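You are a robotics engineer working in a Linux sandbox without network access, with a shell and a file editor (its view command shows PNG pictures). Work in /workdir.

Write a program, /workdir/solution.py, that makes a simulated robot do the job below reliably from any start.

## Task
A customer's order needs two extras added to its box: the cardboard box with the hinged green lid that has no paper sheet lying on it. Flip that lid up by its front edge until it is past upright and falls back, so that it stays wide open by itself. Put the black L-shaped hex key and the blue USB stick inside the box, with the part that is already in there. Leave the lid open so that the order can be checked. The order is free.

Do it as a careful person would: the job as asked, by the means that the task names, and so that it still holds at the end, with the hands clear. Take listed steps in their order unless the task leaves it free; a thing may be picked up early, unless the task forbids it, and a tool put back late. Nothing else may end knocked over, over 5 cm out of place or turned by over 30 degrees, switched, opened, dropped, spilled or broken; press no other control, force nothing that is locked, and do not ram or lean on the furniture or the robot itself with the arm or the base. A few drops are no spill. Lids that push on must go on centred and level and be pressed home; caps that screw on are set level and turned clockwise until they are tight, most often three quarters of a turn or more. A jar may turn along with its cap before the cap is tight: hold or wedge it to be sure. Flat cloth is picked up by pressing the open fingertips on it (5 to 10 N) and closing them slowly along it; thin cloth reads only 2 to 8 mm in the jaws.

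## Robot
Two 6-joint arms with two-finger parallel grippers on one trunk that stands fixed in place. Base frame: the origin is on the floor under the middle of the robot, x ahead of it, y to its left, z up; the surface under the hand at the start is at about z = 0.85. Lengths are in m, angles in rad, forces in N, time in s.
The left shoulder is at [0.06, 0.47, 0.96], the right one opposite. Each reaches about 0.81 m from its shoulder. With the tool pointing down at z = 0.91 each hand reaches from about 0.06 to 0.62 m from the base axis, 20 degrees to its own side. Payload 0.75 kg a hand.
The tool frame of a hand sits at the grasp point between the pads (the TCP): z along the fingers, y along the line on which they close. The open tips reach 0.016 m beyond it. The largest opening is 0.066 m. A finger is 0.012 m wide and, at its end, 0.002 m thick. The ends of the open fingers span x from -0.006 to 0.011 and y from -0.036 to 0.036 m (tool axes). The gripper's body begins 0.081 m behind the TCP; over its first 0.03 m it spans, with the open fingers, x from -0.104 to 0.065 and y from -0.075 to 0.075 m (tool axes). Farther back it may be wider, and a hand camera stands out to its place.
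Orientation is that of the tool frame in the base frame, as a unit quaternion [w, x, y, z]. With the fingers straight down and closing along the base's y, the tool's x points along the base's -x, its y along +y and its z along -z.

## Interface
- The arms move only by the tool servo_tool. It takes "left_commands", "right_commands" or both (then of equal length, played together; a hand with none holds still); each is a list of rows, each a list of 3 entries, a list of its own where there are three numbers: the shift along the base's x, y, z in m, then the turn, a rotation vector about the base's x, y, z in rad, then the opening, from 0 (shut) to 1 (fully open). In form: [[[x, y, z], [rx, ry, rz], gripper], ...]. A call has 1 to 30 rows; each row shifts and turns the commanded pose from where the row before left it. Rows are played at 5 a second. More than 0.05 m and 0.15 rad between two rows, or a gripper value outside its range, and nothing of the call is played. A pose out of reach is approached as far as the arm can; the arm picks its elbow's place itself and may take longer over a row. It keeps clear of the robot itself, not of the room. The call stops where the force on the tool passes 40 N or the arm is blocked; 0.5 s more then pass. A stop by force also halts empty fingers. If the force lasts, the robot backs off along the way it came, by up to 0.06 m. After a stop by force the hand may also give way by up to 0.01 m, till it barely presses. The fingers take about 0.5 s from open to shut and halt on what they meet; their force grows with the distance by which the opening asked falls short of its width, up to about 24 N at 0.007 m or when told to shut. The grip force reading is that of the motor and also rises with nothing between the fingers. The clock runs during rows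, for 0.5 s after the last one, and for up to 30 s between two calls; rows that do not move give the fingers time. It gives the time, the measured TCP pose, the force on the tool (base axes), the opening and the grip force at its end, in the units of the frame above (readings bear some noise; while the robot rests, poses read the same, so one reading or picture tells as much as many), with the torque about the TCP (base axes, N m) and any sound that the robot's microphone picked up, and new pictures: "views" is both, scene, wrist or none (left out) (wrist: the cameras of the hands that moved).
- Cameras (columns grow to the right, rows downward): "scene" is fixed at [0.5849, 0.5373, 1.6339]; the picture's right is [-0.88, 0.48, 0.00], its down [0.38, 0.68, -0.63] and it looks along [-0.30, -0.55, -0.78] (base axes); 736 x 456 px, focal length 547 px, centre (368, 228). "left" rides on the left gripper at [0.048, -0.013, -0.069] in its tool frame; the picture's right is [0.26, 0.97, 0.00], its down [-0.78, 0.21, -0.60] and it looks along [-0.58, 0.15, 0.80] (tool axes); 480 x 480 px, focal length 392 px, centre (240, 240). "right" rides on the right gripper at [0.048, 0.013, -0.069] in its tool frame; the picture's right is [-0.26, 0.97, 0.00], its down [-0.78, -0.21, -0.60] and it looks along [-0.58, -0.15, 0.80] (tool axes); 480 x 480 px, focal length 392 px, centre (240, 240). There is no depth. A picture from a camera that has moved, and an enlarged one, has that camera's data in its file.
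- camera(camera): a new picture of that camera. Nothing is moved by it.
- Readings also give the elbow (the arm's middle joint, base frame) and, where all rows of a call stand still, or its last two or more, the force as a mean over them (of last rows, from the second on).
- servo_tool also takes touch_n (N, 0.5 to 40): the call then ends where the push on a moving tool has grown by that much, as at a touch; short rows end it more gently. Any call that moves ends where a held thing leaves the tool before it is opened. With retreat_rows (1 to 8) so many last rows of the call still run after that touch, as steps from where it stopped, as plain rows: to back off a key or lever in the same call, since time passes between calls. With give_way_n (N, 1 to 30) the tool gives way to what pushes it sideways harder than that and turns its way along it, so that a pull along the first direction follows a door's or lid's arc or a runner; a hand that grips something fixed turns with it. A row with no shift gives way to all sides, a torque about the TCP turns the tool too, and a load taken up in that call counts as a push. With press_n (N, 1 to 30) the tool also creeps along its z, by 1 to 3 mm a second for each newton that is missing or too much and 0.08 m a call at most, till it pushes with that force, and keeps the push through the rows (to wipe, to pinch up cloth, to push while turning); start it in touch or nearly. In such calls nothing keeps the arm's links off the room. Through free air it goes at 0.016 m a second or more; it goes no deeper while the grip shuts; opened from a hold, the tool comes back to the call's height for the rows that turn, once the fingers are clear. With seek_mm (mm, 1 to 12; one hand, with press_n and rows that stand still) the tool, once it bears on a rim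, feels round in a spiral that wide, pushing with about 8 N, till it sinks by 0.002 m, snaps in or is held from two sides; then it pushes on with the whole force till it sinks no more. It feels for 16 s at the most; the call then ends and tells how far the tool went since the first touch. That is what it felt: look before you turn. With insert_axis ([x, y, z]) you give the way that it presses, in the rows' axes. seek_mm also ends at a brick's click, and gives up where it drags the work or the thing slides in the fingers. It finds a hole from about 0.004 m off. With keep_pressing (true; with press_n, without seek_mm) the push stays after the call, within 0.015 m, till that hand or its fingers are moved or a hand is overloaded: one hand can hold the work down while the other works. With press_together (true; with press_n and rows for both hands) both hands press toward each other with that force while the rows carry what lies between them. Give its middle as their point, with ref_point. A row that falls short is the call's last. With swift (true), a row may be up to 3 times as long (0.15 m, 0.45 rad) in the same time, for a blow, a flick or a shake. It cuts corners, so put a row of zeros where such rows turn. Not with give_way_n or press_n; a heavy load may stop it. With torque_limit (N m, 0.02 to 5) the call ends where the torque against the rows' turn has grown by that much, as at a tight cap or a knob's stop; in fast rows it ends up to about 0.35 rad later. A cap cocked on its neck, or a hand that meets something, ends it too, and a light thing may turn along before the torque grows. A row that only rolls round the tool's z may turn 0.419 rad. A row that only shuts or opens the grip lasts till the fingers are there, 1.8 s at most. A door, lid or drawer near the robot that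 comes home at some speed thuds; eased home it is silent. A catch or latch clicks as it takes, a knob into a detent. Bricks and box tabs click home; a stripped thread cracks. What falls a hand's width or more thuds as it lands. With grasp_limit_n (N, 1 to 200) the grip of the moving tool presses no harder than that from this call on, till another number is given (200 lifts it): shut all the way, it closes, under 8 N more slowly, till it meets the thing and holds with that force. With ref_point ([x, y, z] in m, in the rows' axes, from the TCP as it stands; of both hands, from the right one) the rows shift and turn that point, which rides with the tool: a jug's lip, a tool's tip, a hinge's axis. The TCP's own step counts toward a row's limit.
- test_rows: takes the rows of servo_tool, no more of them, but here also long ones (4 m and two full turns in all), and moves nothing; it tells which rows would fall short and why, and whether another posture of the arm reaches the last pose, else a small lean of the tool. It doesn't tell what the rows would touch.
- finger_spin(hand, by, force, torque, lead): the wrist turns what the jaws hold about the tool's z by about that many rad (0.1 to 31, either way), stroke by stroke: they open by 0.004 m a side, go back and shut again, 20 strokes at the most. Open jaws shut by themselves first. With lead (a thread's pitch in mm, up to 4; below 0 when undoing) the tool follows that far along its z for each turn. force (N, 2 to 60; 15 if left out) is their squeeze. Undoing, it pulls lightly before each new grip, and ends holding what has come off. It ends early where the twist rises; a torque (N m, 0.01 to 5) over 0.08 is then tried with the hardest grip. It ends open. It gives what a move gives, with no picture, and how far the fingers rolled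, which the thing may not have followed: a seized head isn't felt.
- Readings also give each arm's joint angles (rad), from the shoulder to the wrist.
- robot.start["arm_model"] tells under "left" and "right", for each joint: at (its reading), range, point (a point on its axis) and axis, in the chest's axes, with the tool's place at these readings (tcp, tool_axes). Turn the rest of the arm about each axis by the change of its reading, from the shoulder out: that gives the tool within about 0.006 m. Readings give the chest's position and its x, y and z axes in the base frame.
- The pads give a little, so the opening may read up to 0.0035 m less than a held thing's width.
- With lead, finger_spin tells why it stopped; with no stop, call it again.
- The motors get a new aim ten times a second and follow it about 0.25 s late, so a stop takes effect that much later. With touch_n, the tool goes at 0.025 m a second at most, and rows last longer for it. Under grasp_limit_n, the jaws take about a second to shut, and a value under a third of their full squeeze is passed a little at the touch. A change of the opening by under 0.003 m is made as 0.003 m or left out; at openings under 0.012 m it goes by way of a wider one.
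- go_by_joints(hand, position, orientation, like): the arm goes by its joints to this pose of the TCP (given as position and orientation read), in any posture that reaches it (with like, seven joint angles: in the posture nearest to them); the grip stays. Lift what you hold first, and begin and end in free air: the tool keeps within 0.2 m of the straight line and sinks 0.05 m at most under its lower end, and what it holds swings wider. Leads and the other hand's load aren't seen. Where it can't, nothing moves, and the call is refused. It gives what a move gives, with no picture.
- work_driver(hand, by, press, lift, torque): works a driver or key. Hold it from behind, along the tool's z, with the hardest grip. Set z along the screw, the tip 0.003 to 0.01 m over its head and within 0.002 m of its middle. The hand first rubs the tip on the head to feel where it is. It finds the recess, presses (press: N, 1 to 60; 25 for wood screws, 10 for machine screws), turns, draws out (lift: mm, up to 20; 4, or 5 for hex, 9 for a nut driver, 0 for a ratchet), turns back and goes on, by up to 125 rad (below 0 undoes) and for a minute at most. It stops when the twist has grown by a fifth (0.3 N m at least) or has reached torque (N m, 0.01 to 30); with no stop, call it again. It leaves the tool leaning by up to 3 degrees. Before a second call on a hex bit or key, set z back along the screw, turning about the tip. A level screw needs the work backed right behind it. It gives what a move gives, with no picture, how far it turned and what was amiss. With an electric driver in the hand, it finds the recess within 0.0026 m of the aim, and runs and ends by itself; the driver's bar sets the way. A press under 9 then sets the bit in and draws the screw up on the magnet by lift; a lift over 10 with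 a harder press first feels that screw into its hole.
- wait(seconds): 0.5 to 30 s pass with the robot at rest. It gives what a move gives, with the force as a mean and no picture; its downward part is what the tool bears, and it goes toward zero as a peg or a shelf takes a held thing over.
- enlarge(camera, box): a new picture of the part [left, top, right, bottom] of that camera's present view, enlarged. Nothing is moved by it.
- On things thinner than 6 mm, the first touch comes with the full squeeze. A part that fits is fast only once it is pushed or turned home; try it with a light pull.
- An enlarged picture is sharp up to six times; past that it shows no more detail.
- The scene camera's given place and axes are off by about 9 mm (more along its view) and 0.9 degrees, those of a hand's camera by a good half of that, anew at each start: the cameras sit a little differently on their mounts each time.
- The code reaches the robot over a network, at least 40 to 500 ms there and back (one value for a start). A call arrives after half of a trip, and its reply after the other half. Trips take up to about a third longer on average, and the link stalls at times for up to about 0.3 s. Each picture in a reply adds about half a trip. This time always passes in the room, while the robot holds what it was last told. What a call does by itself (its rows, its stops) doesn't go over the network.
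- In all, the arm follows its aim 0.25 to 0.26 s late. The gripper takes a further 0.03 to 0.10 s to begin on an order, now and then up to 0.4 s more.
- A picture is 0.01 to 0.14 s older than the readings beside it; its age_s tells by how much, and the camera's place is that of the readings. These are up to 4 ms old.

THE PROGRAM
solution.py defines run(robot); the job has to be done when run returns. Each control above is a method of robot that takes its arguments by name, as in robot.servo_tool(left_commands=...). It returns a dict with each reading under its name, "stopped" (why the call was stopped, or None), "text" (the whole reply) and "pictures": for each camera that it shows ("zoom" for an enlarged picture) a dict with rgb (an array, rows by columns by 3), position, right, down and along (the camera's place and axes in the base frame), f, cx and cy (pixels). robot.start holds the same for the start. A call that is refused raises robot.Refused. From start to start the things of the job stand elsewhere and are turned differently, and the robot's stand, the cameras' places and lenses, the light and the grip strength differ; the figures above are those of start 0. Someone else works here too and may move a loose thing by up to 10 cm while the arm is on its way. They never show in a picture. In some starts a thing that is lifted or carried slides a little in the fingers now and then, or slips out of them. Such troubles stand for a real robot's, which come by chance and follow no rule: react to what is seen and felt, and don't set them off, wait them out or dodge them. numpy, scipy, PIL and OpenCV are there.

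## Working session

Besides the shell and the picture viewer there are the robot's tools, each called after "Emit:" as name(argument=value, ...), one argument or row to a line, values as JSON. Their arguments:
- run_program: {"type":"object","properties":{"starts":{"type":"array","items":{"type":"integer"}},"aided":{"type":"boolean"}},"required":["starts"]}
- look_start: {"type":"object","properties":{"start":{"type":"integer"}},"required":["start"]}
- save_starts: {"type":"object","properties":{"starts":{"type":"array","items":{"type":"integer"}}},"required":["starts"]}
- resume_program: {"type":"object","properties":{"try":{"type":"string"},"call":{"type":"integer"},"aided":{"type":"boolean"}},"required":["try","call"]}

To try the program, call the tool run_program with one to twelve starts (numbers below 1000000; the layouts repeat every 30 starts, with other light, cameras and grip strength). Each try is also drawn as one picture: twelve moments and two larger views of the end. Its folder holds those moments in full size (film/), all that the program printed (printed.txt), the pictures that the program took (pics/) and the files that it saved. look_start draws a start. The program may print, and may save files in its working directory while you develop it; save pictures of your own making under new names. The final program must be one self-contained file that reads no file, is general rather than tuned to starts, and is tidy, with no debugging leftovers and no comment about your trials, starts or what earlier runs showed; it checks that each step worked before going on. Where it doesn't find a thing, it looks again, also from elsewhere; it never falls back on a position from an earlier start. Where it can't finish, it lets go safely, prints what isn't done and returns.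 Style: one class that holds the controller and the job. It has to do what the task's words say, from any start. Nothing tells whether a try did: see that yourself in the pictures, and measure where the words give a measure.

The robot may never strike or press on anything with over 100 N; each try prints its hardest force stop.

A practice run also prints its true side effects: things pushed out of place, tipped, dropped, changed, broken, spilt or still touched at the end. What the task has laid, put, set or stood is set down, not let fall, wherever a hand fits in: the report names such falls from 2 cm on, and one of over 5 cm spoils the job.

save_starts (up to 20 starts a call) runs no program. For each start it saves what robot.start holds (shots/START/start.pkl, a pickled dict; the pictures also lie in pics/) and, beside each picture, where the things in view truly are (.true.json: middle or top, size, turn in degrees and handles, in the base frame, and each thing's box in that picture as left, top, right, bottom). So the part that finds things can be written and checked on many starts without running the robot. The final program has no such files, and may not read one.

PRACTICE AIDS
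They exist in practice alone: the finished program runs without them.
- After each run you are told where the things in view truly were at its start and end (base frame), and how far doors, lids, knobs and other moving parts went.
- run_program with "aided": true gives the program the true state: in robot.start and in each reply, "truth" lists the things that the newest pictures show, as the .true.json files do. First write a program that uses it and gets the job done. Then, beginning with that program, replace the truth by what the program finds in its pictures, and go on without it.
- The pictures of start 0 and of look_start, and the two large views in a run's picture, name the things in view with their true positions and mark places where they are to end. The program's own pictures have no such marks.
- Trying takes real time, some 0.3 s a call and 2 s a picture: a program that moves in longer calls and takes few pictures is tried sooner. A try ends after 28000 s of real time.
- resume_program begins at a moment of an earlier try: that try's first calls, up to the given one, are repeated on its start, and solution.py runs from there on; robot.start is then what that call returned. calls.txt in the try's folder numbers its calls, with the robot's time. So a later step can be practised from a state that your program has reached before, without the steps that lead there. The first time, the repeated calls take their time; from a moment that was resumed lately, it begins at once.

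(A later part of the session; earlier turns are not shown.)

View /workdir/v/rep33.png

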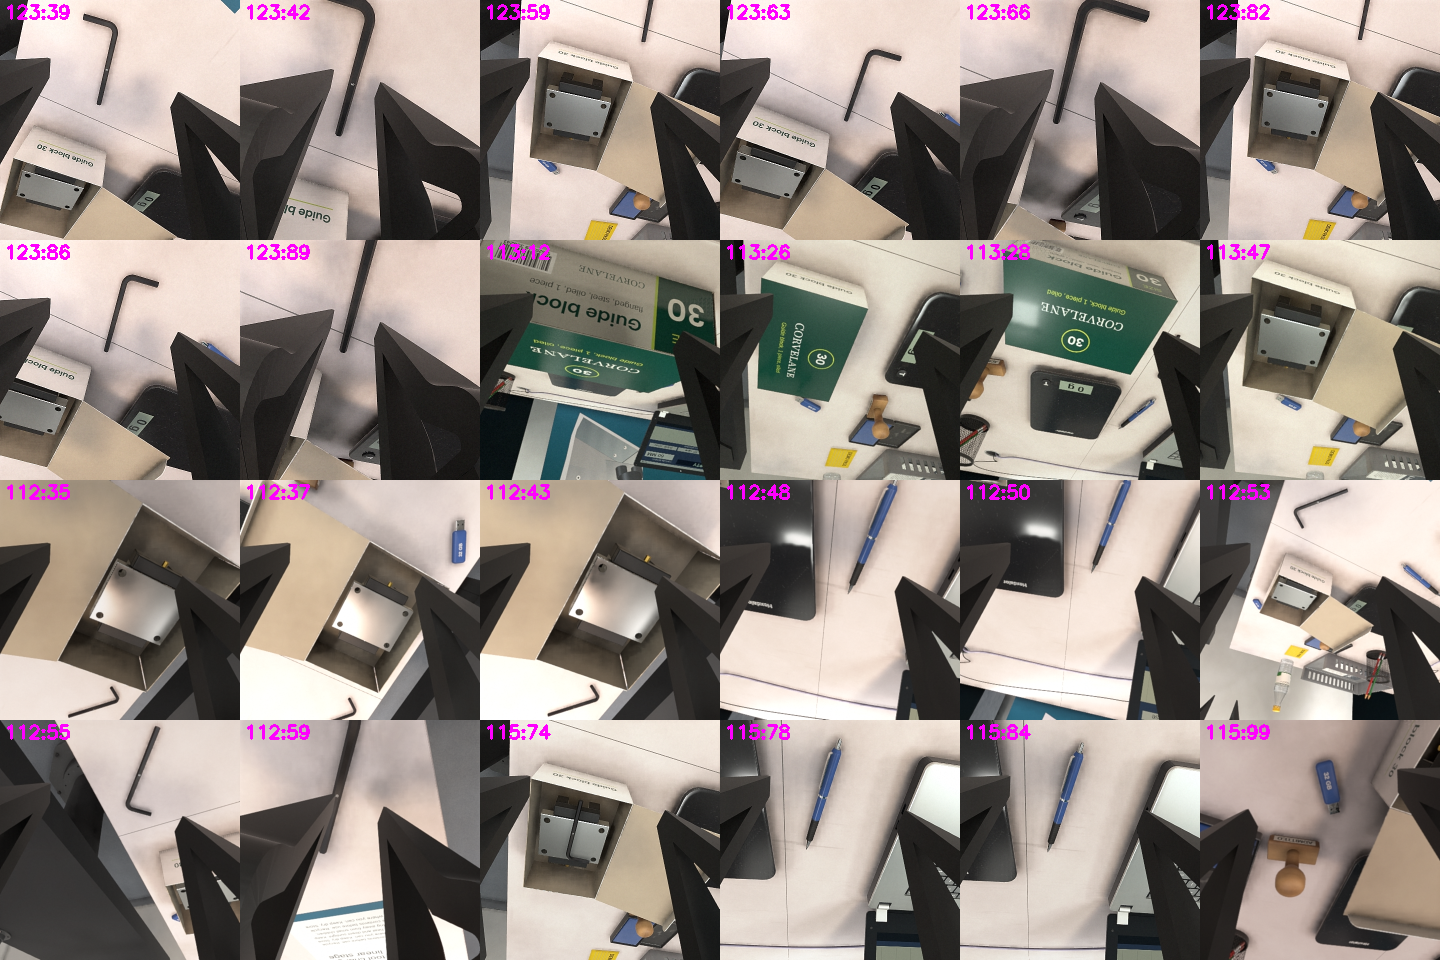

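Emit:
run_program(
  starts=[124,125,126,127,128,129,130,131,132,133,134,135],
)

```text
start 124: the program ran to its end; ended at 115 s after 84 calls; force stops 0; side effects: none; picture: runs/034_start124/film.png
truly, at the start (base frame, m): large stock box lid middle [0.356, 0.05, 0.91], turned to -0.0 degrees (shut 0.0, open 165.0); hex key middle [0.319, 0.196, 0.852], turned 144.0 degrees; usb stick middle [0.397, -0.102, 0.854], turned -106.0 degrees; large stock box middle [0.36, 0.05, 0.88], turned -90.0 degrees; rubber stamp middle [0.53, -0.09, 0.889], turned -82.0 degrees; kitchen scale tare button middle [0.527, 0.02, 0.869], slid to -0.0 (shut 0.0, open 0.002); ink pad middle [0.59, -0.19, 0.858], turned -94.0 degrees; pen middle [0.59, 0.22, 0.855], turned -10.0 degrees; kitchen scale middle [0.61, 0.08, 0.859], turned -87.0 degrees
truly, at the end (base frame, m): large stock box lid middle [0.485, 0.046, 0.93], turned to 163.4 degrees (shut 0.0, open 165.0); hex key middle [0.38, 0.029, 0.89], turned 89.0 degrees; large stock box top [0.373, 0.049, 0.852], turned -92.0 degrees; usb stick middle [0.349, 0.03, 0.892], turned -94.0 degrees; demo flyer middle [0.385, 0.47, 0.85], its own corners [[0.301, 0.373, 0.85], [0.448, 0.358, 0.85], [0.47, 0.567, 0.85], [0.322, 0.582, 0.85]], 100% lying open; index card middle [0.53, -0.37, 0.851], turned -85.0 degrees; rubber stamp middle [0.53, -0.09, 0.889], turned -82.0 degrees; ink pad middle [0.59, -0.19, 0.858], turned -94.0 degrees; water bottle middle [0.54, -0.51, 0.956], turned -70.0 degrees; grey laptop right key middle [0.625, 0.373, 0.873], slid to -0.0 (shut 0.0, open 0.002); large guide block middle [0.372, 0.049, 0.87], turned -90.0 degrees; pen middle [0.59, 0.22, 0.855], turned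 -10.0 degrees; large stock box middle [0.373, 0.049, 0.88], turned -92.0 degrees; grey laptop shift key middle [0.642, 0.407, 0.873], slid to -0.0 (shut 0.0, open 0.002); grey laptop enter key middle [0.66, 0.402, 0.873], slid to -0.0 (shut 0.0, open 0.002); grey laptop space key middle [0.623, 0.522, 0.873], slid to -0.0 (shut 0.0, open 0.002)
truly, parts that move: large stock box lid turns from 0 (shut) to 165 (open) degrees: -0 at the start, -0 to 163.4 on the way, 163.4 at the end; kitchen scale tare button slides from 0 (shut) to 2 (open) mm: -0 at the start, -0 to -0 on the way, -0 at the end; grey laptop up key slides from 0 (shut) to 2 (open) mm: -0 at the start, -0 to -0 on the way, -0 at the end; grey laptop down key slides from 0 (shut) to 2 (open) mm: -0 at the start, -0 to -0 on the way, -0 at the end; grey laptop left key slides from 0 (shut) to 2 (open) mm: -0 at the start, -0 to -0 on the way, -0 at the end; grey laptop right key slides from 0 (shut) to 2 (open) mm: -0 at the start, -0 to -0 on the way, -0 at the end; grey laptop end key slides from 0 (shut) to 2 (open) mm: -0 at the start, -0 to -0 on the way, -0 at the end; grey laptop pgdn key slides from 0 (shut) to 2 (open) mm: -0 at the start, -0 to -0 on the way, -0 at the end

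start 125: the program ran to its end; ended at 125 s after 86 calls; force stops 0; side effects: none; picture: runs/034_start125/film.png
truly, at the start (base frame, m): large stock box lid middle [0.356, 0.1, 0.91], turned to -0.0 degrees (shut 0.0, open 165.0); hex key middle [0.322, 0.272, 0.852], turned 56.0 degrees; usb stick middle [0.306, -0.173, 0.854], turned 173.0 degrees; large stock box middle [0.36, 0.1, 0.88], turned -90.0 degrees; rubber stamp middle [0.53, -0.04, 0.889], turned -82.0 degrees; kitchen scale tare button middle [0.527, 0.071, 0.869], slid to -0.0 (shut 0.0, open 0.002); ink pad middle [0.59, -0.14, 0.858], turned -94.0 degrees; pen middle [0.59, 0.27, 0.855], turned -10.0 degrees; kitchen scale middle [0.61, 0.13, 0.859], turned -87.0 degrees; demo flyer middle [0.385, 0.52, 0.85], its own corners [[0.3, 0.423, 0.85], [0.448, 0.408, 0.85], [0.47, 0.617, 0.85], [0.322, 0.632, 0.85]], 100% lying open; index card middle [0.53, -0.32, 0.851], turned -85.0 degrees
truly, at the end (base frame, m): large stock box lid middle [0.48, 0.1, 0.929], turned to 165.0 degrees (shut 0.0, open 165.0); hex key middle [0.378, 0.082, 0.89], turned 88.0 degrees; large stock box top [0.367, 0.099, 0.852], turned -90.0 degrees; usb stick middle [0.349, 0.1, 0.892], turned 95.0 degrees; demo flyer middle [0.385, 0.52, 0.85], its own corners [[0.3, 0.423, 0.85], [0.448, 0.408, 0.85], [0.47, 0.617, 0.85], [0.322, 0.632, 0.85]], 100% lying open; index card middle [0.53, -0.32, 0.851], turned -85.0 degrees; rubber stamp middle [0.53, -0.04, 0.889], turned -82.0 degrees; ink pad middle [0.59, -0.14, 0.858], turned -94.0 degrees; water bottle middle [0.54, -0.46, 0.956], turned -70.0 degrees; large guide block middle [0.366, 0.1, 0.87], turned -88.0 degrees; large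 stock box middle [0.367, 0.099, 0.88], turned -90.0 degrees; pen middle [0.59, 0.27, 0.855], turned -10.0 degrees; grey laptop end key middle [0.642, 0.423, 0.873], slid to -0.0 (shut 0.0, open 0.002); grey laptop shift key middle [0.642, 0.457, 0.873], slid to -0.0 (shut 0.0, open 0.002); kitchen scale tare button middle [0.527, 0.071, 0.869], slid to -0.0 (shut 0.0, open 0.002); grey laptop space key middle [0.623, 0.572, 0.873], slid to -0.0 (shut 0.0, open 0.002)
truly, parts that move: large stock box lid turns from 0 (shut) to 165 (open) degrees: -0 at the start, -0 to 165 on the way, 165 at the end; kitchen scale tare button slides from 0 (shut) to 2 (open) mm: -0 at the start, -0 to -0 on the way, -0 at the end; grey laptop right key slides from 0 (shut) to 2 (open) mm: -0 at the start, -0 to -0 on the way, -0 at the end; grey laptop down key slides from 0 (shut) to 2 (open) mm: -0 at the start, -0 to -0 on the way, -0 at the end; grey laptop up key slides from 0 (shut) to 2 (open) mm: -0 at the start, -0 to -0 on the way, -0 at the end; grey laptop left key slides from 0 (shut) to 2 (open) mm: -0 at the start, -0 to -0 on the way, -0 at the end; grey laptop ctrl key slides from 0 (shut) to 2 (open) mm: -0 at the start, -0 to -0 on the way, -0 at the end; grey laptop end key slides from 0 (shut) to 2 (open) mm: -0 at the start, -0 to -0 on the way, -0 at the end

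start 126: the program ran to its end; ended at 142 s after 101 calls; force stops 0; side effects: none; picture: runs/034_start126/film.png
truly, at the start (base frame, m): large stock box lid middle [0.356, 0.1, 0.91], turned to -0.0 degrees (shut 0.0, open 165.0); hex key middle [0.408, 0.285, 0.852], turned -46.0 degrees; usb stick middle [0.308, -0.219, 0.854], turned 168.0 degrees; large stock box middle [0.36, 0.1, 0.88], turned -90.0 degrees; rubber stamp middle [0.53, -0.04, 0.889], turned -82.0 degrees; kitchen scale tare button middle [0.527, 0.07, 0.869], slid to -0.0 (shut 0.0, open 0.002); pen middle [0.59, 0.27, 0.855], turned -10.0 degrees; kitchen scale middle [0.61, 0.13, 0.859], turned -87.0 degrees; ink pad middle [0.59, -0.14, 0.858], turned -94.0 degrees; demo flyer middle [0.385, 0.52, 0.85], its own corners [[0.301, 0.423, 0.85], [0.448, 0.408, 0.85], [0.47, 0.617, 0.85], [0.323, 0.632, 0.85]], 100% lying open; index card middle [0.53, -0.32, 0.851], turned -85.0 degrees
truly, at the end (base frame, m): large stock box lid middle [0.479, 0.096, 0.928], turned to 165.0 degrees (shut 0.0, open 165.0); hex key middle [0.383, 0.105, 0.889], turned -92.0 degrees; large stock box top [0.367, 0.099, 0.852], turned -92.0 degrees; usb stick middle [0.339, 0.097, 0.892], turned 91.0 degrees; demo flyer middle [0.385, 0.52, 0.85], its own corners [[0.301, 0.423, 0.85], [0.448, 0.408, 0.85], [0.47, 0.617, 0.85], [0.323, 0.632, 0.85]], 100% lying open; lid middle [0.54, -0.46, 1.06], turned -70.0 degrees; index card middle [0.53, -0.32, 0.851], turned -85.0 degrees; rubber stamp middle [0.53, -0.04, 0.889], turned -82.0 degrees; ink pad middle [0.59, -0.14, 0.858], turned -94.0 degrees; water bottle middle [0.54, -0.46, 0.956], turned -70.0 degrees; large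 stock box middle [0.367, 0.099, 0.88], turned -92.0 degrees; large guide block middle [0.368, 0.099, 0.87], turned -89.0 degrees; pen middle [0.59, 0.27, 0.855], turned -10.0 degrees; grey laptop shift key middle [0.642, 0.457, 0.873], slid to -0.0 (shut 0.0, open 0.002); grey laptop space key middle [0.623, 0.572, 0.873], slid to -0.0 (shut 0.0, open 0.002); grey laptop enter key middle [0.66, 0.452, 0.873], slid to -0.0 (shut 0.0, open 0.002)
truly, parts that move: large stock box lid turns from 0 (shut) to 165 (open) degrees: -0 at the start, -0 to 165 on the way, 165 at the end; kitchen scale tare button slides from 0 (shut) to 2 (open) mm: -0 at the start, -0 to -0 on the way, -0 at the end; grey laptop right key slides from 0 (shut) to 2 (open) mm: -0 at the start, -0 to -0 on the way, -0 at the end; grey laptop down key slides from 0 (shut) to 2 (open) mm: -0 at the start, -0 to -0 on the way, -0 at the end; grey laptop up key slides from 0 (shut) to 2 (open) mm: -0 at the start, -0 to -0 on the way, -0 at the end; grey laptop shift key slides from 0 (shut) to 2 (open) mm: -0 at the start, -0 to -0 on the way, -0 at the end; grey laptop end key slides from 0 (shut) to 2 (open) mm: -0 at the start, -0 to -0 on the way, -0 at the end; grey laptop enter key slides from 0 (shut) to 2 (open) mm: -0 at the start, -0 to -0 on the way, -0 at the end

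start 127: the program ran to its end; ended at 152 s after 103 calls; force stops 0; side effects: none; picture: runs/034_start127/film.png
truly, at the start (base frame, m): large stock box lid middle [0.356, 0.0, 0.91], turned to -0.0 degrees (shut 0.0, open 165.0); hex key middle [0.43, 0.222, 0.852], turned -46.0 degrees; usb stick middle [0.41, -0.341, 0.854], turned 135.0 degrees; large stock box middle [0.36, 0.0, 0.88], turned -90.0 degrees; rubber stamp middle [0.53, -0.14, 0.889], turned -82.0 degrees; kitchen scale tare button middle [0.527, -0.029, 0.869], slid to -0.0 (shut 0.0, open 0.002); pen middle [0.59, 0.17, 0.855], turned -10.0 degrees; kitchen scale middle [0.61, 0.03, 0.859], turned -87.0 degrees; ink pad middle [0.59, -0.24, 0.858], turned -94.0 degrees; demo flyer middle [0.385, 0.42, 0.85], its own corners [[0.3, 0.323, 0.85], [0.448, 0.308, 0.85], [0.47, 0.517, 0.85], [0.322, 0.532, 0.85]], 100% lying open
truly, at the end (base frame, m): large stock box lid middle [0.481, 0.0, 0.929], turned to 164.4 degrees (shut 0.0, open 165.0); hex key middle [0.389, 0.007, 0.889], turned -91.0 degrees; large stock box top [0.369, 0.0, 0.852], turned -90.0 degrees; usb stick middle [0.343, -0.001, 0.892], turned 93.0 degrees; demo flyer middle [0.385, 0.42, 0.85], its own corners [[0.3, 0.323, 0.85], [0.448, 0.308, 0.85], [0.47, 0.517, 0.85], [0.322, 0.532, 0.85]], 100% lying open; index card middle [0.53, -0.42, 0.851], turned -85.0 degrees; rubber stamp middle [0.53, -0.14, 0.889], turned -82.0 degrees; ink pad middle [0.59, -0.24, 0.858], turned -94.0 degrees; water bottle middle [0.54, -0.56, 0.956], turned -70.0 degrees; grey laptop right key middle [0.625, 0.323, 0.873], slid to -0.0 (shut 0.0, open 0.002); grey laptop down key middle [0.625, 0.341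, 0.873], slid to -0.0 (shut 0.0, open 0.002); grey laptop up key middle [0.624, 0.359, 0.873], slid to -0.0 (shut 0.0, open 0.002); grey laptop left key middle [0.624, 0.377, 0.873], slid to -0.0 (shut 0.0, open 0.002); pen middle [0.59, 0.17, 0.855], turned -10.0 degrees; large guide block middle [0.369, 0.0, 0.87], turned -88.0 degrees; large stock box middle [0.369, 0.0, 0.88], turned -90.0 degrees
truly, parts that move: large stock box lid turns from 0 (shut) to 165 (open) degrees: -0 at the start, -0 to 164.4 on the way, 164.4 at the end; kitchen scale tare button slides from 0 (shut) to 2 (open) mm: -0 at the start, -0 to -0 on the way, -0 at the end; grey laptop alt key slides from 0 (shut) to 2 (open) mm: -0 at the start, -0 to -0 on the way, -0 at the end; grey laptop ctrl key slides from 0 (shut) to 2 (open) mm: -0 at the start, -0 to -0 on the way, -0 at the end; grey laptop left key slides from 0 (shut) to 2 (open) mm: -0 at the start, -0 to -0 on the way, -0 at the end; grey laptop up key slides from 0 (shut) to 2 (open) mm: -0 at the start, -0 to -0 on the way, -0 at the end; grey laptop down key slides from 0 (shut) to 2 (open) mm: -0 at the start, -0 to -0 on the way, -0 at the end; grey laptop space key slides from 0 (shut) to 2 (open) mm: -0 at the start, -0 to -0 on the way, -0 at the end

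start 128: the program ran to its end; ended at 163 s after 86 calls; force stops 0; side effects: none; picture: runs/034_start128/film.png
truly, at the start (base frame, m): large stock box lid middle [0.356, 0.0, 0.91], turned to -0.0 degrees (shut 0.0, open 165.0); hex key middle [0.398, 0.145, 0.852], turned -172.0 degrees; usb stick middle [0.434, -0.308, 0.854], turned -26.0 degrees; large stock box middle [0.36, 0.0, 0.88], turned -90.0 degrees; rubber stamp middle [0.53, -0.14, 0.889], turned -82.0 degrees; kitchen scale tare button middle [0.527, -0.03, 0.869], slid to -0.0 (shut 0.0, open 0.002); ink pad middle [0.59, -0.24, 0.858], turned -94.0 degrees; pen middle [0.59, 0.17, 0.855], turned -10.0 degrees; index card middle [0.53, -0.42, 0.851], turned -85.0 degrees; kitchen scale middle [0.61, 0.03, 0.859], turned -87.0 degrees; demo flyer middle [0.385, 0.42, 0.85], its own corners [[0.3, 0.323, 0.85], [0.448, 0.308, 0.85], [0.47, 0.517, 0.85], [0.322, 0.532, 0.85]], 100% lying open
truly, at the end (base frame, m): large stock box lid middle [0.481, -0.003, 0.929], turned to 165.0 degrees (shut 0.0, open 165.0); hex key middle [0.379, 0.014, 0.89], turned -92.0 degrees; usb stick middle [0.343, -0.016, 0.892], turned -93.0 degrees; demo flyer middle [0.385, 0.42, 0.85], its own corners [[0.3, 0.323, 0.85], [0.448, 0.308, 0.85], [0.47, 0.517, 0.85], [0.322, 0.532, 0.85]], 100% lying open; index card middle [0.53, -0.42, 0.851], turned -85.0 degrees; rubber stamp middle [0.53, -0.14, 0.889], turned -82.0 degrees; ink pad middle [0.59, -0.24, 0.858], turned -94.0 degrees; water bottle middle [0.54, -0.56, 0.956], turned -70.0 degrees; large guide block middle [0.369, 0.001, 0.87], turned -90.0 degrees; large stock box middle [0.369, 0.001, 0.88], turned -92.0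 degrees; grey laptop right key middle [0.625, 0.323, 0.873], slid to -0.0 (shut 0.0, open 0.002); pen middle [0.59, 0.17, 0.855], turned -10.0 degrees; grey laptop end key middle [0.643, 0.323, 0.873], slid to -0.0 (shut 0.0, open 0.002); grey laptop shift key middle [0.642, 0.357, 0.873], slid to -0.0 (shut 0.0, open 0.002); kitchen scale tare button middle [0.527, -0.03, 0.869], slid to -0.0 (shut 0.0, open 0.002); grey laptop pgdn key middle [0.66, 0.323, 0.873], slid to -0.0 (shut 0.0, open 0.002)
truly, parts that move: large stock box lid turns from 0 (shut) to 165 (open) degrees: -0 at the start, -0 to 165 on the way, 165 at the end; kitchen scale tare button slides from 0 (shut) to 2 (open) mm: -0 at the start, -0 to -0 on the way, -0 at the end; grey laptop right key slides from 0 (shut) to 2 (open) mm: -0 at the start, -0 to -0 on the way, -0 at the end; grey laptop end key slides from 0 (shut) to 2 (open) mm: -0 at the start, -0 to -0 on the way, -0 at the end; grey laptop shift key slides from 0 (shut) to 2 (open) mm: -0 at the start, -0 to -0 on the way, -0 at the end; grey laptop down key slides from 0 (shut) to 2 (open) mm: -0 at the start, -0 to -0 on the way, -0 at the end; grey laptop up key slides from 0 (shut) to 2 (open) mm: -0 at the start, -0 to -0 on the way, -0 at the end; grey laptop pgdn key slides from 0 (shut) to 2 (open) mm: -0 at the start, -0 to -0 on the way, -0 at the end

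start 129: the program ran to its end; ended at 163 s after 108 calls; force stops 0; side effects: none; picture: runs/034_start129/film.png
truly, at the start (base frame, m): large stock box lid middle [0.306, 0.1, 0.91], turned to -0.0 degrees (shut 0.0, open 165.0); hex key middle [0.31, 0.37, 0.852], turned -12.0 degrees; usb stick middle [0.356, -0.181, 0.854], turned -32.0 degrees; lid middle [0.49, -0.46, 1.06], turned -70.0 degrees; water bottle middle [0.49, -0.46, 0.956], turned -70.0 degrees; large stock box middle [0.31, 0.1, 0.88], turned -90.0 degrees; pen middle [0.54, 0.27, 0.855], turned -10.0 degrees; demo flyer middle [0.335, 0.52, 0.85], its own corners [[0.25, 0.423, 0.85], [0.398, 0.408, 0.85], [0.42, 0.617, 0.85], [0.272, 0.632, 0.85]], 100% lying open; kitchen scale tare button middle [0.477, 0.071, 0.869], slid to -0.0 (shut 0.0, open 0.002); index card middle [0.48, -0.32, 0.851], turned -85.0 degrees; grey laptop right key middle [0.575, 0.423, 0.873], slid to -0.0 (shut 0.0, open 0.002); kitchen scale middle [0.56, 0.13, 0.859], turned -87.0 degrees; grey laptop down key middle [0.575, 0.441, 0.873], slid to -0.0 (shut 0.0, open 0.002); grey laptop end key middle [0.592, 0.423, 0.873], slid to -0.0 (shut 0.0, open 0.002); grey laptop up key middle [0.574, 0.459, 0.873], slid to -0.0 (shut 0.0, open 0.002); grey laptop left key middle [0.574, 0.477, 0.873], slid to -0.0 (shut 0.0, open 0.002)
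truly, at the end (base frame, m): large stock box lid middle [0.439, 0.093, 0.929], turned to 165.0 degrees (shut 0.0, open 165.0); hex key middle [0.335, 0.104, 0.89], turned -94.0 degrees; large stock box top [0.327, 0.099, 0.852], turned -93.0 degrees; usb stick middle [0.3, 0.083, 0.892], turned -91.0 degrees; demo flyer middle [0.335, 0.52, 0.85], its own corners [[0.25, 0.423, 0.85], [0.398, 0.408, 0.85], [0.42, 0.617, 0.85], [0.272, 0.632, 0.85]], 100% lying open; lid middle [0.49, -0.46, 1.06], turned -70.0 degrees; index card middle [0.48, -0.32, 0.851], turned -85.0 degrees; rubber stamp middle [0.48, -0.04, 0.889], turned -82.0 degrees; ink pad middle [0.54, -0.14, 0.858], turned -94.0 degrees; water bottle middle [0.49, -0.46, 0.956], turned -70.0 degrees; grey laptop right key middle [0.575, 0.423, 0.873], slid to -0.0 (shut 0.0, open 0.002); large guide block middle [0.327, 0.1, 0.87], turned -91.0 degrees; large stock box middle [0.327, 0.099, 0.88], turned -93.0 degrees; pen middle [0.54, 0.27, 0.855], turned -10.0 degrees; grey laptop end key middle [0.592, 0.423, 0.873], slid to -0.0 (shut 0.0, open 0.002); grey laptop shift key middle [0.592, 0.457, 0.873], slid to -0.0 (shut 0.0, open 0.002)
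truly, parts that move: large stock box lid turns from 0 (shut) to 165 (open) degrees: -0 at the start, -0 to 165 on the way, 165 at the end; kitchen scale tare button slides from 0 (shut) to 2 (open) mm: -0 at the start, -0 to -0 on the way, -0 at the end; grey laptop right key slides from 0 (shut) to 2 (open) mm: -0 at the start, -0 to -0 on the way, -0 at the end; grey laptop down key slides from 0 (shut) to 2 (open) mm: -0 at the start, -0 to -0 on the way, -0 at the end; grey laptop end key slides from 0 (shut) to 2 (open) mm: -0 at the start, -0 to -0 on the way, -0 at the end; grey laptop up key slides from 0 (shut) to 2 (open) mm: -0 at the start, -0 to -0 on the way, -0 at the end; grey laptop left key slides from 0 (shut) to 2 (open) mm: -0 at the start, -0 to -0 on the way, -0 at the end; grey laptop ctrl key slides from 0 (shut) to 2 (open) mm: -0 at the start, -0 to -0 on the way, -0 at the end

start 130: the program ran to its end; ended at 148 s after 95 calls; force stops 0; side effects: none; picture: runs/034_start130/film.png
truly, at the start (base frame, m): large stock box lid middle [0.306, 0.0, 0.91], turned to -0.0 degrees (shut 0.0, open 165.0); hex key middle [0.348, 0.198, 0.852], turned -81.0 degrees; usb stick middle [0.405, -0.181, 0.854], turned 122.0 degrees; large stock box middle [0.31, 0.0, 0.88], turned -90.0 degrees; rubber stamp middle [0.48, -0.14, 0.889], turned -82.0 degrees; kitchen scale tare button middle [0.477, -0.029, 0.869], slid to -0.0 (shut 0.0, open 0.002); pen middle [0.54, 0.17, 0.855], turned -10.0 degrees; ink pad middle [0.54, -0.24, 0.858], turned -94.0 degrees; demo flyer middle [0.335, 0.42, 0.85], its own corners [[0.25, 0.323, 0.85], [0.398, 0.308, 0.85], [0.42, 0.517, 0.85], [0.272, 0.532, 0.85]], 100% lying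 open; kitchen scale middle [0.56, 0.03, 0.859], turned -87.0 degrees; grey laptop right key middle [0.575, 0.323, 0.873], slid to -0.0 (shut 0.0, open 0.002); grey laptop down key middle [0.575, 0.341, 0.873], slid to -0.0 (shut 0.0, open 0.002); grey laptop end key middle [0.592, 0.323, 0.873], slid to -0.0 (shut 0.0, open 0.002); index card middle [0.48, -0.42, 0.851], turned -85.0 degrees
truly, at the end (base frame, m): large stock box lid middle [0.43, 0.0, 0.928], turned to 165.0 degrees (shut 0.0, open 165.0); hex key middle [0.333, 0.007, 0.89], turned -94.0 degrees; large stock box top [0.318, 0.0, 0.852], turned -90.0 degrees; usb stick middle [0.293, -0.004, 0.892], turned 91.0 degrees; demo flyer middle [0.335, 0.42, 0.85], its own corners [[0.25, 0.323, 0.85], [0.398, 0.308, 0.85], [0.42, 0.517, 0.85], [0.272, 0.532, 0.85]], 100% lying open; index card middle [0.48, -0.42, 0.851], turned -85.0 degrees; rubber stamp middle [0.48, -0.14, 0.889], turned -82.0 degrees; ink pad middle [0.54, -0.24, 0.858], turned -94.0 degrees; grey laptop right key middle [0.575, 0.323, 0.873], slid to -0.0 (shut 0.0, open 0.002); grey laptop down key middle [0.575, 0.341, 0.873], slid to -0.0 (shut 0.0, open 0.002); grey laptop up key middle [0.574, 0.359, 0.873], slid to -0.0 (shut 0.0, open 0.002); large guide block middle [0.319, -0.001, 0.87], turned -88.0 degrees; large stock box middle [0.318, 0.0, 0.88], turned -90.0 degrees; grey laptop left key middle [0.574, 0.377, 0.873], slid to -0.0 (shut 0.0, open 0.002); grey laptop ctrl key middle [0.574, 0.394, 0.873], slid to -0.0 (shut 0.0, open 0.002); pen middle [0.54, 0.17, 0.855], turned -10.0 degrees
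truly, parts that move: large stock box lid turns from 0 (shut) to 165 (open) degrees: -0 at the start, -0 to 165 on the way, 165 at the end; kitchen scale tare button slides from 0 (shut) to 2 (open) mm: -0 at the start, -0 to -0 on the way, -0 at the end; grey laptop right key slides from 0 (shut) to 2 (open) mm: -0 at the start, -0 to -0 on the way, -0 at the end; grey laptop down key slides from 0 (shut) to 2 (open) mm: -0 at the start, -0 to -0 on the way, -0 at the end; grey laptop end key slides from 0 (shut) to 2 (open) mm: -0 at the start, -0 to -0 on the way, -0 at the end; grey laptop alt key slides from 0 (shut) to 2 (open) mm: -0 at the start, -0 to -0 on the way, -0 at the end; grey laptop ctrl key slides from 0 (shut) to 2 (open) mm: -0 at the start, -0 to -0 on the way, -0 at the end; grey laptop left key slides from 0 (shut) to 2 (open) mm: -0 at the start, -0 to -0 on the way, -0 at the end

start 131: the program ran to its end; ended at 138 s after 84 calls; force stops 0; side effects: none; picture: runs/034_start131/film.png
truly, at the start (base frame, m): large stock box lid middle [0.356, 0.05, 0.91], turned to -0.0 degrees (shut 0.0, open 165.0); hex key middle [0.41, 0.275, 0.852], turned 161.0 degrees; usb stick middle [0.368, -0.281, 0.854], turned -26.0 degrees; large stock box middle [0.36, 0.05, 0.88], turned -90.0 degrees; rubber stamp middle [0.53, -0.09, 0.889], turned -82.0 degrees; kitchen scale tare button middle [0.527, 0.021, 0.869], slid to -0.0 (shut 0.0, open 0.002); pen middle [0.59, 0.22, 0.855], turned -10.0 degrees; demo flyer middle [0.385, 0.47, 0.85], its own corners [[0.3, 0.373, 0.85], [0.448, 0.358, 0.85], [0.47, 0.567, 0.85], [0.322, 0.582, 0.85]], 100% lying open; kitchen scale middle [0.61, 0.08, 0.859], turned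 -87.0 degrees; ink pad middle [0.59, -0.19, 0.858], turned -94.0 degrees; grey laptop right key middle [0.625, 0.373, 0.873], slid to -0.0 (shut 0.0, open 0.002)
truly, at the end (base frame, m): large stock box lid middle [0.479, 0.048, 0.928], turned to 165.0 degrees (shut 0.0, open 165.0); hex key middle [0.385, 0.033, 0.89], turned 89.0 degrees; usb stick middle [0.342, 0.033, 0.892], turned -90.0 degrees; demo flyer middle [0.385, 0.47, 0.85], its own corners [[0.3, 0.373, 0.85], [0.448, 0.358, 0.85], [0.47, 0.567, 0.85], [0.322, 0.582, 0.85]], 100% lying open; index card middle [0.53, -0.37, 0.851], turned -85.0 degrees; rubber stamp middle [0.53, -0.09, 0.889], turned -82.0 degrees; ink pad middle [0.59, -0.19, 0.858], turned -94.0 degrees; water bottle middle [0.54, -0.51, 0.956], turned -70.0 degrees; grey laptop right key middle [0.625, 0.373, 0.873], slid to -0.0 (shut 0.0, open 0.002); large guide block middle [0.367, 0.05, 0.87], turned -89.0 degrees; large stock box middle [0.367, 0.05, 0.88], turned -91.0 degrees; pen middle [0.59, 0.22, 0.855], turned -10.0 degrees; grey laptop shift key middle [0.642, 0.407, 0.873], slid to -0.0 (shut 0.0, open 0.002); grey laptop pgdn key middle [0.66, 0.373, 0.873], slid to -0.0 (shut 0.0, open 0.002); grey laptop space key middle [0.623, 0.522, 0.873], slid to -0.0 (shut 0.0, open 0.002); grey laptop enter key middle [0.66, 0.402, 0.873], slid to -0.0 (shut 0.0, open 0.002)
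truly, parts that move: large stock box lid turns from 0 (shut) to 165 (open) degrees: -0 at the start, -0 to 165 on the way, 165 at the end; kitchen scale tare button slides from 0 (shut) to 2 (open) mm: -0 at the start, -0 to -0 on the way, -0 at the end; grey laptop right key slides from 0 (shut) to 2 (open) mm: -0 at the start, -0 to -0 on the way, -0 at the end; grey laptop up key slides from 0 (shut) to 2 (open) mm: -0 at the start, -0 to -0 on the way, -0 at the end; grey laptop down key slides from 0 (shut) to 2 (open) mm: -0 at the start, -0 to -0 on the way, -0 at the end; grey laptop left key slides from 0 (shut) to 2 (open) mm: -0 at the start, -0 to -0 on the way, -0 at the end; grey laptop end key slides from 0 (shut) to 2 (open) mm: -0 at the start, -0 to -0 on the way, -0 at the end; grey laptop shift key slides from 0 (shut) to 2 (open) mm: -0 at the start, -0 to -0 on the way, -0 at the end

start 132: the program ran to its end; ended at 173 s after 103 calls; force stops 0; side effects: none; picture: runs/034_start132/film.png
truly, at the start (base frame, m): large stock box lid middle [0.356, 0.05, 0.91], turned to -0.0 degrees (shut 0.0, open 165.0); hex key middle [0.401, 0.25, 0.852], turned -168.0 degrees; usb stick middle [0.367, -0.251, 0.854], turned 96.0 degrees; large stock box middle [0.36, 0.05, 0.88], turned -90.0 degrees; rubber stamp middle [0.53, -0.09, 0.889], turned -82.0 degrees; kitchen scale tare button middle [0.527, 0.02, 0.869], slid to -0.0 (shut 0.0, open 0.002); ink pad middle [0.59, -0.19, 0.858], turned -94.0 degrees; pen middle [0.59, 0.22, 0.855], turned -10.0 degrees; demo flyer middle [0.385, 0.47, 0.85], its own corners [[0.301, 0.373, 0.85], [0.448, 0.358, 0.85], [0.47, 0.567, 0.85], [0.322, 0.582, 0.85]], 100%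 lying open; kitchen scale middle [0.61, 0.08, 0.859], turned -87.0 degrees
truly, at the end (base frame, m): large stock box lid middle [0.486, 0.044, 0.929], turned to 165.0 degrees (shut 0.0, open 165.0); hex key middle [0.385, 0.065, 0.89], turned -90.0 degrees; usb stick middle [0.351, 0.049, 0.892], turned 86.0 degrees; demo flyer middle [0.385, 0.47, 0.85], its own corners [[0.301, 0.373, 0.85], [0.448, 0.358, 0.85], [0.47, 0.567, 0.85], [0.322, 0.582, 0.85]], 100% lying open; index card middle [0.53, -0.37, 0.851], turned -85.0 degrees; rubber stamp middle [0.53, -0.09, 0.889], turned -82.0 degrees; ink pad middle [0.59, -0.19, 0.858], turned -94.0 degrees; water bottle middle [0.54, -0.51, 0.956], turned -70.0 degrees; grey laptop right key middle [0.625, 0.373, 0.873], slid to -0.0 (shut 0.0, open 0.002); large guide block middle [0.373, 0.051, 0.87], turned -91.0 degrees; large stock box middle [0.374, 0.051, 0.88], turned -93.0 degrees; pen middle [0.59, 0.22, 0.855], turned -10.0 degrees; grey laptop end key middle [0.643, 0.373, 0.873], slid to -0.0 (shut 0.0, open 0.002); grey laptop shift key middle [0.642, 0.407, 0.873], slid to -0.0 (shut 0.0, open 0.002); grey laptop space key middle [0.623, 0.522, 0.873], slid to -0.0 (shut 0.0, open 0.002); grey laptop enter key middle [0.66, 0.402, 0.873], slid to -0.0 (shut 0.0, open 0.002)
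truly, parts that move: large stock box lid turns from 0 (shut) to 165 (open) degrees: -0 at the start, -0 to 165 on the way, 165 at the end; kitchen scale tare button slides from 0 (shut) to 2 (open) mm: -0 at the start, -0 to -0 on the way, -0 at the end; grey laptop up key slides from 0 (shut) to 2 (open) mm: -0 at the start, -0 to -0 on the way, -0 at the end; grey laptop down key slides from 0 (shut) to 2 (open) mm: -0 at the start, -0 to -0 on the way, -0 at the end; grey laptop left key slides from 0 (shut) to 2 (open) mm: -0 at the start, -0 to -0 on the way, -0 at the end; grey laptop right key slides from 0 (shut) to 2 (open) mm: -0 at the start, -0 to -0 on the way, -0 at the end; grey laptop ctrl key slides from 0 (shut) to 2 (open) mm: -0 at the start, -0 to -0 on the way, -0 at the end; grey laptop alt key slides from 0 (shut) to 2 (open) mm: -0 at the start, -0 to -0 on the way, -0 at the end

start 133: the program ran to its end; ended at 155 s after 84 calls; force stops 0; side effects: none; picture: runs/034_start133/film.png
truly, at the start (base frame, m): large stock box lid middle [0.356, 0.05, 0.91], turned to -0.0 degrees (shut 0.0, open 165.0); hex key middle [0.321, 0.297, 0.852], turned -173.0 degrees; usb stick middle [0.381, -0.296, 0.854], turned -13.0 degrees; large stock box middle [0.36, 0.05, 0.88], turned -90.0 degrees; rubber stamp middle [0.53, -0.09, 0.889], turned -82.0 degrees; kitchen scale tare button middle [0.527, 0.02, 0.869], slid to -0.0 (shut 0.0, open 0.002); ink pad middle [0.59, -0.19, 0.858], turned -94.0 degrees; pen middle [0.59, 0.22, 0.855], turned -10.0 degrees; kitchen scale middle [0.61, 0.08, 0.859], turned -87.0 degrees
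truly, at the end (base frame, m): large stock box lid middle [0.479, 0.05, 0.929], turned to 164.1 degrees (shut 0.0, open 165.0); hex key middle [0.383, 0.063, 0.89], turned -90.0 degrees; large stock box top [0.366, 0.05, 0.852], turned -90.0 degrees; usb stick middle [0.338, 0.031, 0.892], turned -92.0 degrees; demo flyer middle [0.385, 0.47, 0.85], its own corners [[0.301, 0.373, 0.85], [0.448, 0.358, 0.85], [0.47, 0.567, 0.85], [0.322, 0.582, 0.85]], 100% lying open; index card middle [0.53, -0.37, 0.851], turned -85.0 degrees; rubber stamp middle [0.53, -0.09, 0.889], turned -82.0 degrees; ink pad middle [0.59, -0.19, 0.858], turned -94.0 degrees; water bottle middle [0.54, -0.51, 0.956], turned -70.0 degrees; grey laptop right key middle [0.625, 0.373, 0.873], slid to -0.0 (shut 0.0, open 0.002); large stock box middle [0.366, 0.05, 0.88], turned -90.0 degrees; large guide block middle [0.366, 0.05, 0.87], turned -88.0 degrees; pen middle [0.59, 0.22, 0.855], turned -10.0 degrees; grey laptop end key middle [0.643, 0.373, 0.873], slid to -0.0 (shut 0.0, open 0.002); grey laptop shift key middle [0.642, 0.407, 0.873], slid to -0.0 (shut 0.0, open 0.002); grey laptop pgdn key middle [0.66, 0.373, 0.873], slid to -0.0 (shut 0.0, open 0.002)
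truly, parts that move: large stock box lid turns from 0 (shut) to 165 (open) degrees: -0 at the start, -0 to 164.1 on the way, 164.1 at the end; kitchen scale tare button slides from 0 (shut) to 2 (open) mm: -0 at the start, -0 to -0 on the way, -0 at the end; grey laptop alt key slides from 0 (shut) to 2 (open) mm: -0 at the start, -0 to -0 on the way, -0 at the end; grey laptop right key slides from 0 (shut) to 2 (open) mm: -0 at the start, -0 to -0 on the way, -0 at the end; grey laptop down key slides from 0 (shut) to 2 (open) mm: -0 at the start, -0 to -0 on the way, -0 at the end; grey laptop end key slides from 0 (shut) to 2 (open) mm: -0 at the start, -0 to -0 on the way, -0 at the end; grey laptop shift key slides from 0 (shut) to 2 (open) mm: -0 at the start, -0 to -0 on the way, -0 at the end; grey laptop up key slides from 0 (shut) to 2 (open) mm: -0 at the start, -0 to -0 on the way, -0 at the end

start 134: the program ran to its end; ended at 148 s after 88 calls; force stops 0; side effects: none; picture: runs/034_start134/film.png
truly, at the start (base frame, m): large stock box lid middle [0.356, 0.05, 0.91], turned to -0.0 degrees (shut 0.0, open 165.0); hex key middle [0.312, 0.274, 0.852], turned -135.0 degrees; usb stick middle [0.42, -0.077, 0.854], turned 3.0 degrees; large stock box middle [0.36, 0.05, 0.88], turned -90.0 degrees; rubber stamp middle [0.53, -0.09, 0.889], turned -82.0 degrees; kitchen scale tare button middle [0.527, 0.021, 0.869], slid to -0.0 (shut 0.0, open 0.002); demo flyer middle [0.385, 0.47, 0.85], its own corners [[0.3, 0.373, 0.85], [0.448, 0.358, 0.85], [0.47, 0.567, 0.85], [0.322, 0.582, 0.85]], 100% lying open; pen middle [0.59, 0.22, 0.855], turned -10.0 degrees; grey laptop right key middle [0.625, 0.373, 0.873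], slid to -0.0 (shut 0.0, open 0.002); grey laptop down key middle [0.625, 0.391, 0.873], slid to -0.0 (shut 0.0, open 0.002); ink pad middle [0.59, -0.19, 0.858], turned -94.0 degrees; grey laptop up key middle [0.624, 0.409, 0.873], slid to -0.0 (shut 0.0, open 0.002); grey laptop end key middle [0.642, 0.373, 0.873], slid to -0.0 (shut 0.0, open 0.002); kitchen scale middle [0.61, 0.08, 0.859], turned -87.0 degrees; grey laptop left key middle [0.624, 0.427, 0.873], slid to -0.0 (shut 0.0, open 0.002); grey laptop shift key middle [0.642, 0.407, 0.873], slid to -0.0 (shut 0.0, open 0.002)
truly, at the end (base frame, m): large stock box lid middle [0.478, 0.05, 0.93], turned to 163.1 degrees (shut 0.0, open 165.0); hex key middle [0.384, 0.055, 0.889], turned -91.0 degrees; large stock box top [0.366, 0.05, 0.852], turned -90.0 degrees; usb stick middle [0.339, 0.032, 0.892], turned -91.0 degrees; demo flyer middle [0.385, 0.47, 0.85], its own corners [[0.3, 0.373, 0.85], [0.448, 0.358, 0.85], [0.47, 0.567, 0.85], [0.322, 0.582, 0.85]], 100% lying open; index card middle [0.53, -0.37, 0.851], turned -85.0 degrees; lid middle [0.54, -0.51, 1.06], turned -70.0 degrees; rubber stamp middle [0.53, -0.09, 0.889], turned -82.0 degrees; ink pad middle [0.59, -0.19, 0.858], turned -94.0 degrees; water bottle middle [0.54, -0.51, 0.956], turned -70.0 degrees; large guide block middle [0.366, 0.05, 0.87], turned -88.0 degrees; large stock box middle [0.366, 0.05, 0.88], turned -90.0 degrees; pen middle [0.59, 0.22, 0.855], turned -10.0 degrees; grey laptop end key middle [0.642, 0.373, 0.873], slid to -0.0 (shut 0.0, open 0.002); grey laptop shift key middle [0.642, 0.407, 0.873], slid to -0.0 (shut 0.0, open 0.002); grey laptop space key middle [0.623, 0.522, 0.873], slid to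 -0.0 (shut 0.0, open 0.002)
truly, parts that move: large stock box lid turns from 0 (shut) to 165 (open) degrees: -0 at the start, -0 to 163.1 on the way, 163.1 at the end; kitchen scale tare button slides from 0 (shut) to 2 (open) mm: -0 at the start, -0 to -0 on the way, -0 at the end; grey laptop right key slides from 0 (shut) to 2 (open) mm: -0 at the start, -0 to -0 on the way, -0 at the end; grey laptop down key slides from 0 (shut) to 2 (open) mm: -0 at the start, -0 to -0 on the way, -0 at the end; grey laptop up key slides from 0 (shut) to 2 (open) mm: -0 at the start, -0 to -0 on the way, -0 at the end; grey laptop end key slides from 0 (shut) to 2 (open) mm: -0 at the start, -0 to -0 on the way, -0 at the end; grey laptop left key slides from 0 (shut) to 2 (open) mm: -0 at the start, -0 to -0 on the way, -0 at the end; grey laptop shift key slides from 0 (shut) to 2 (open) mm: -0 at the start, -0 to -0 on the way, -0 at the end

start 135: the program ran to its end; ended at 161 s after 102 calls; force stops 0; side effects: none; picture: runs/034_start135/film.png
truly, at the start (base frame, m): large stock box lid middle [0.356, 0.1, 0.91], turned to -0.0 degrees (shut 0.0, open 165.0); hex key middle [0.336, 0.272, 0.852], turned 151.0 degrees; usb stick middle [0.428, -0.134, 0.854], turned 58.0 degrees; large stock box middle [0.36, 0.1, 0.88], turned -90.0 degrees; rubber stamp middle [0.53, -0.04, 0.889], turned -82.0 degrees; pen middle [0.59, 0.27, 0.855], turned -10.0 degrees; kitchen scale tare button middle [0.527, 0.071, 0.869], slid to -0.0 (shut 0.0, open 0.002); demo flyer middle [0.385, 0.52, 0.85], its own corners [[0.3, 0.423, 0.85], [0.448, 0.408, 0.85], [0.47, 0.617, 0.85], [0.322, 0.632, 0.85]], 100% lying open; ink pad middle [0.59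, -0.14, 0.858], turned -94.0 degrees; kitchen scale middle [0.61, 0.13, 0.859], turned -87.0 degrees; grey laptop right key middle [0.625, 0.423, 0.873], slid to -0.0 (shut 0.0, open 0.002); grey laptop down key middle [0.625, 0.441, 0.873], slid to -0.0 (shut 0.0, open 0.002); grey laptop end key middle [0.642, 0.423, 0.873], slid to -0.0 (shut 0.0, open 0.002); grey laptop up key middle [0.624, 0.459, 0.873], slid to -0.0 (shut 0.0, open 0.002); grey laptop left key middle [0.624, 0.477, 0.873], slid to -0.0 (shut 0.0, open 0.002); grey laptop pgdn key middle [0.66, 0.423, 0.873], slid to -0.0 (shut 0.0, open 0.002)
truly, at the end (base frame, m): large stock box lid middle [0.478, 0.093, 0.93], turned to 163.9 degrees (shut 0.0, open 165.0); hex key middle [0.384, 0.083, 0.89], turned 86.0 degrees; large stock box top [0.366, 0.1, 0.852], turned -94.0 degrees; usb stick middle [0.339, 0.085, 0.892], turned -94.0 degrees; demo flyer middle [0.385, 0.52, 0.85], its own corners [[0.3, 0.423, 0.85], [0.448, 0.408, 0.85], [0.47, 0.617, 0.85], [0.322, 0.632, 0.85]], 100% lying open; index card middle [0.53, -0.32, 0.851], turned -85.0 degrees; rubber stamp middle [0.53, -0.04, 0.889], turned -82.0 degrees; ink pad middle [0.59, -0.14, 0.858], turned -94.0 degrees; water bottle middle [0.54, -0.46, 0.956], turned -70.0 degrees; grey laptop right key middle [0.625, 0.423, 0.873], slid to -0.0 (shut 0.0, open 0.002); grey laptop down key middle [0.625, 0.441, 0.873], slid to -0.0 (shut 0.0, open 0.002); grey laptop up key middle [0.624, 0.459, 0.873], slid to -0.0 (shut 0.0, open 0.002); grey laptop left key middle [0.624, 0.477, 0.873], slid to -0.0 (shut 0.0, open 0.002); large stock box middle [0.366, 0.1, 0.88], turned -94.0 degrees; large guide block middle [0.367, 0.101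, 0.87], turned -91.0 degrees; pen middle [0.59, 0.27, 0.855], turned -10.0 degrees
truly, parts that move: large stock box lid turns from 0 (shut) to 165 (open) degrees: -0 at the start, -0 to 163.9 on the way, 163.9 at the end; kitchen scale tare button slides from 0 (shut) to 2 (open) mm: -0 at the start, -0 to -0 on the way, -0 at the end; grey laptop right key slides from 0 (shut) to 2 (open) mm: -0 at the start, -0 to -0 on the way, -0 at the end; grey laptop down key slides from 0 (shut) to 2 (open) mm: -0 at the start, -0 to -0 on the way, -0 at the end; grey laptop end key slides from 0 (shut) to 2 (open) mm: -0 at the start, -0 to -0 on the way, -0 at the end; grey laptop up key slides from 0 (shut) to 2 (open) mm: -0 at the start, -0 to -0 on the way, -0 at the end; grey laptop left key slides from 0 (shut) to 2 (open) mm: -0 at the start, -0 to -0 on the way, -0 at the end; grey laptop pgdn key slides from 0 (shut) to 2 (open) mm: -0 at the start, -0 to -0 on the way, -0 at the end
```

```bash
cd /workdir; cat runs/034*/printed.txt | head -3; for s in 126 127 129 130 132 135; do echo $s $(ls runs/034_start$s/pics/*.png | xargs -n1 basename | grep -v '^00[0-2]' | sed 's/.png//; s/_left/l/; s/_right/r/; s/_scene/s/; s/^0*//' | tr '\n' ' '); done
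```

```text
126 5s 7l 10l 12l 27l 30s 32l 33r 36l 39l 47l 48r 50l 53l 55l 58l 72r 84l 87s 89r 90l 93r 96r 108l 120r
127 6s 8l 11l 13l 15l 32l 35s 37l 38r 41l 43l 47l 54l 55r 58l 60l 64l 78r 90l 92s 94r 95l 97r 101r 113l 125r
129 5s 7l 10l 12l 28l 31s 33l 34r 37l 40l 58l 59r 62l 66l 80r 94l 96s 98r 99l 102r 106r 119l 130r
130 6s 8l 12l 15l 32l 35s 37l 47l 48r 50l 55l 69r 81l 83s 85r 86l 88r 93r 104l 116r
132 6s 8l 11l 14l 30l 33s 35l 36r 39l 42l 50l 51r 54l 56l 59s 61l 65l 78r 91l 93s 95r 96l 98r 102r 114l 125r
135 6s 8l 11l 13l 29l 32s 34l 35r 38l 40l 42l 46l 59r 71l 74s 76r 77l 80r 83r 91r 92l 94r 96r 100r 112l 124r
```

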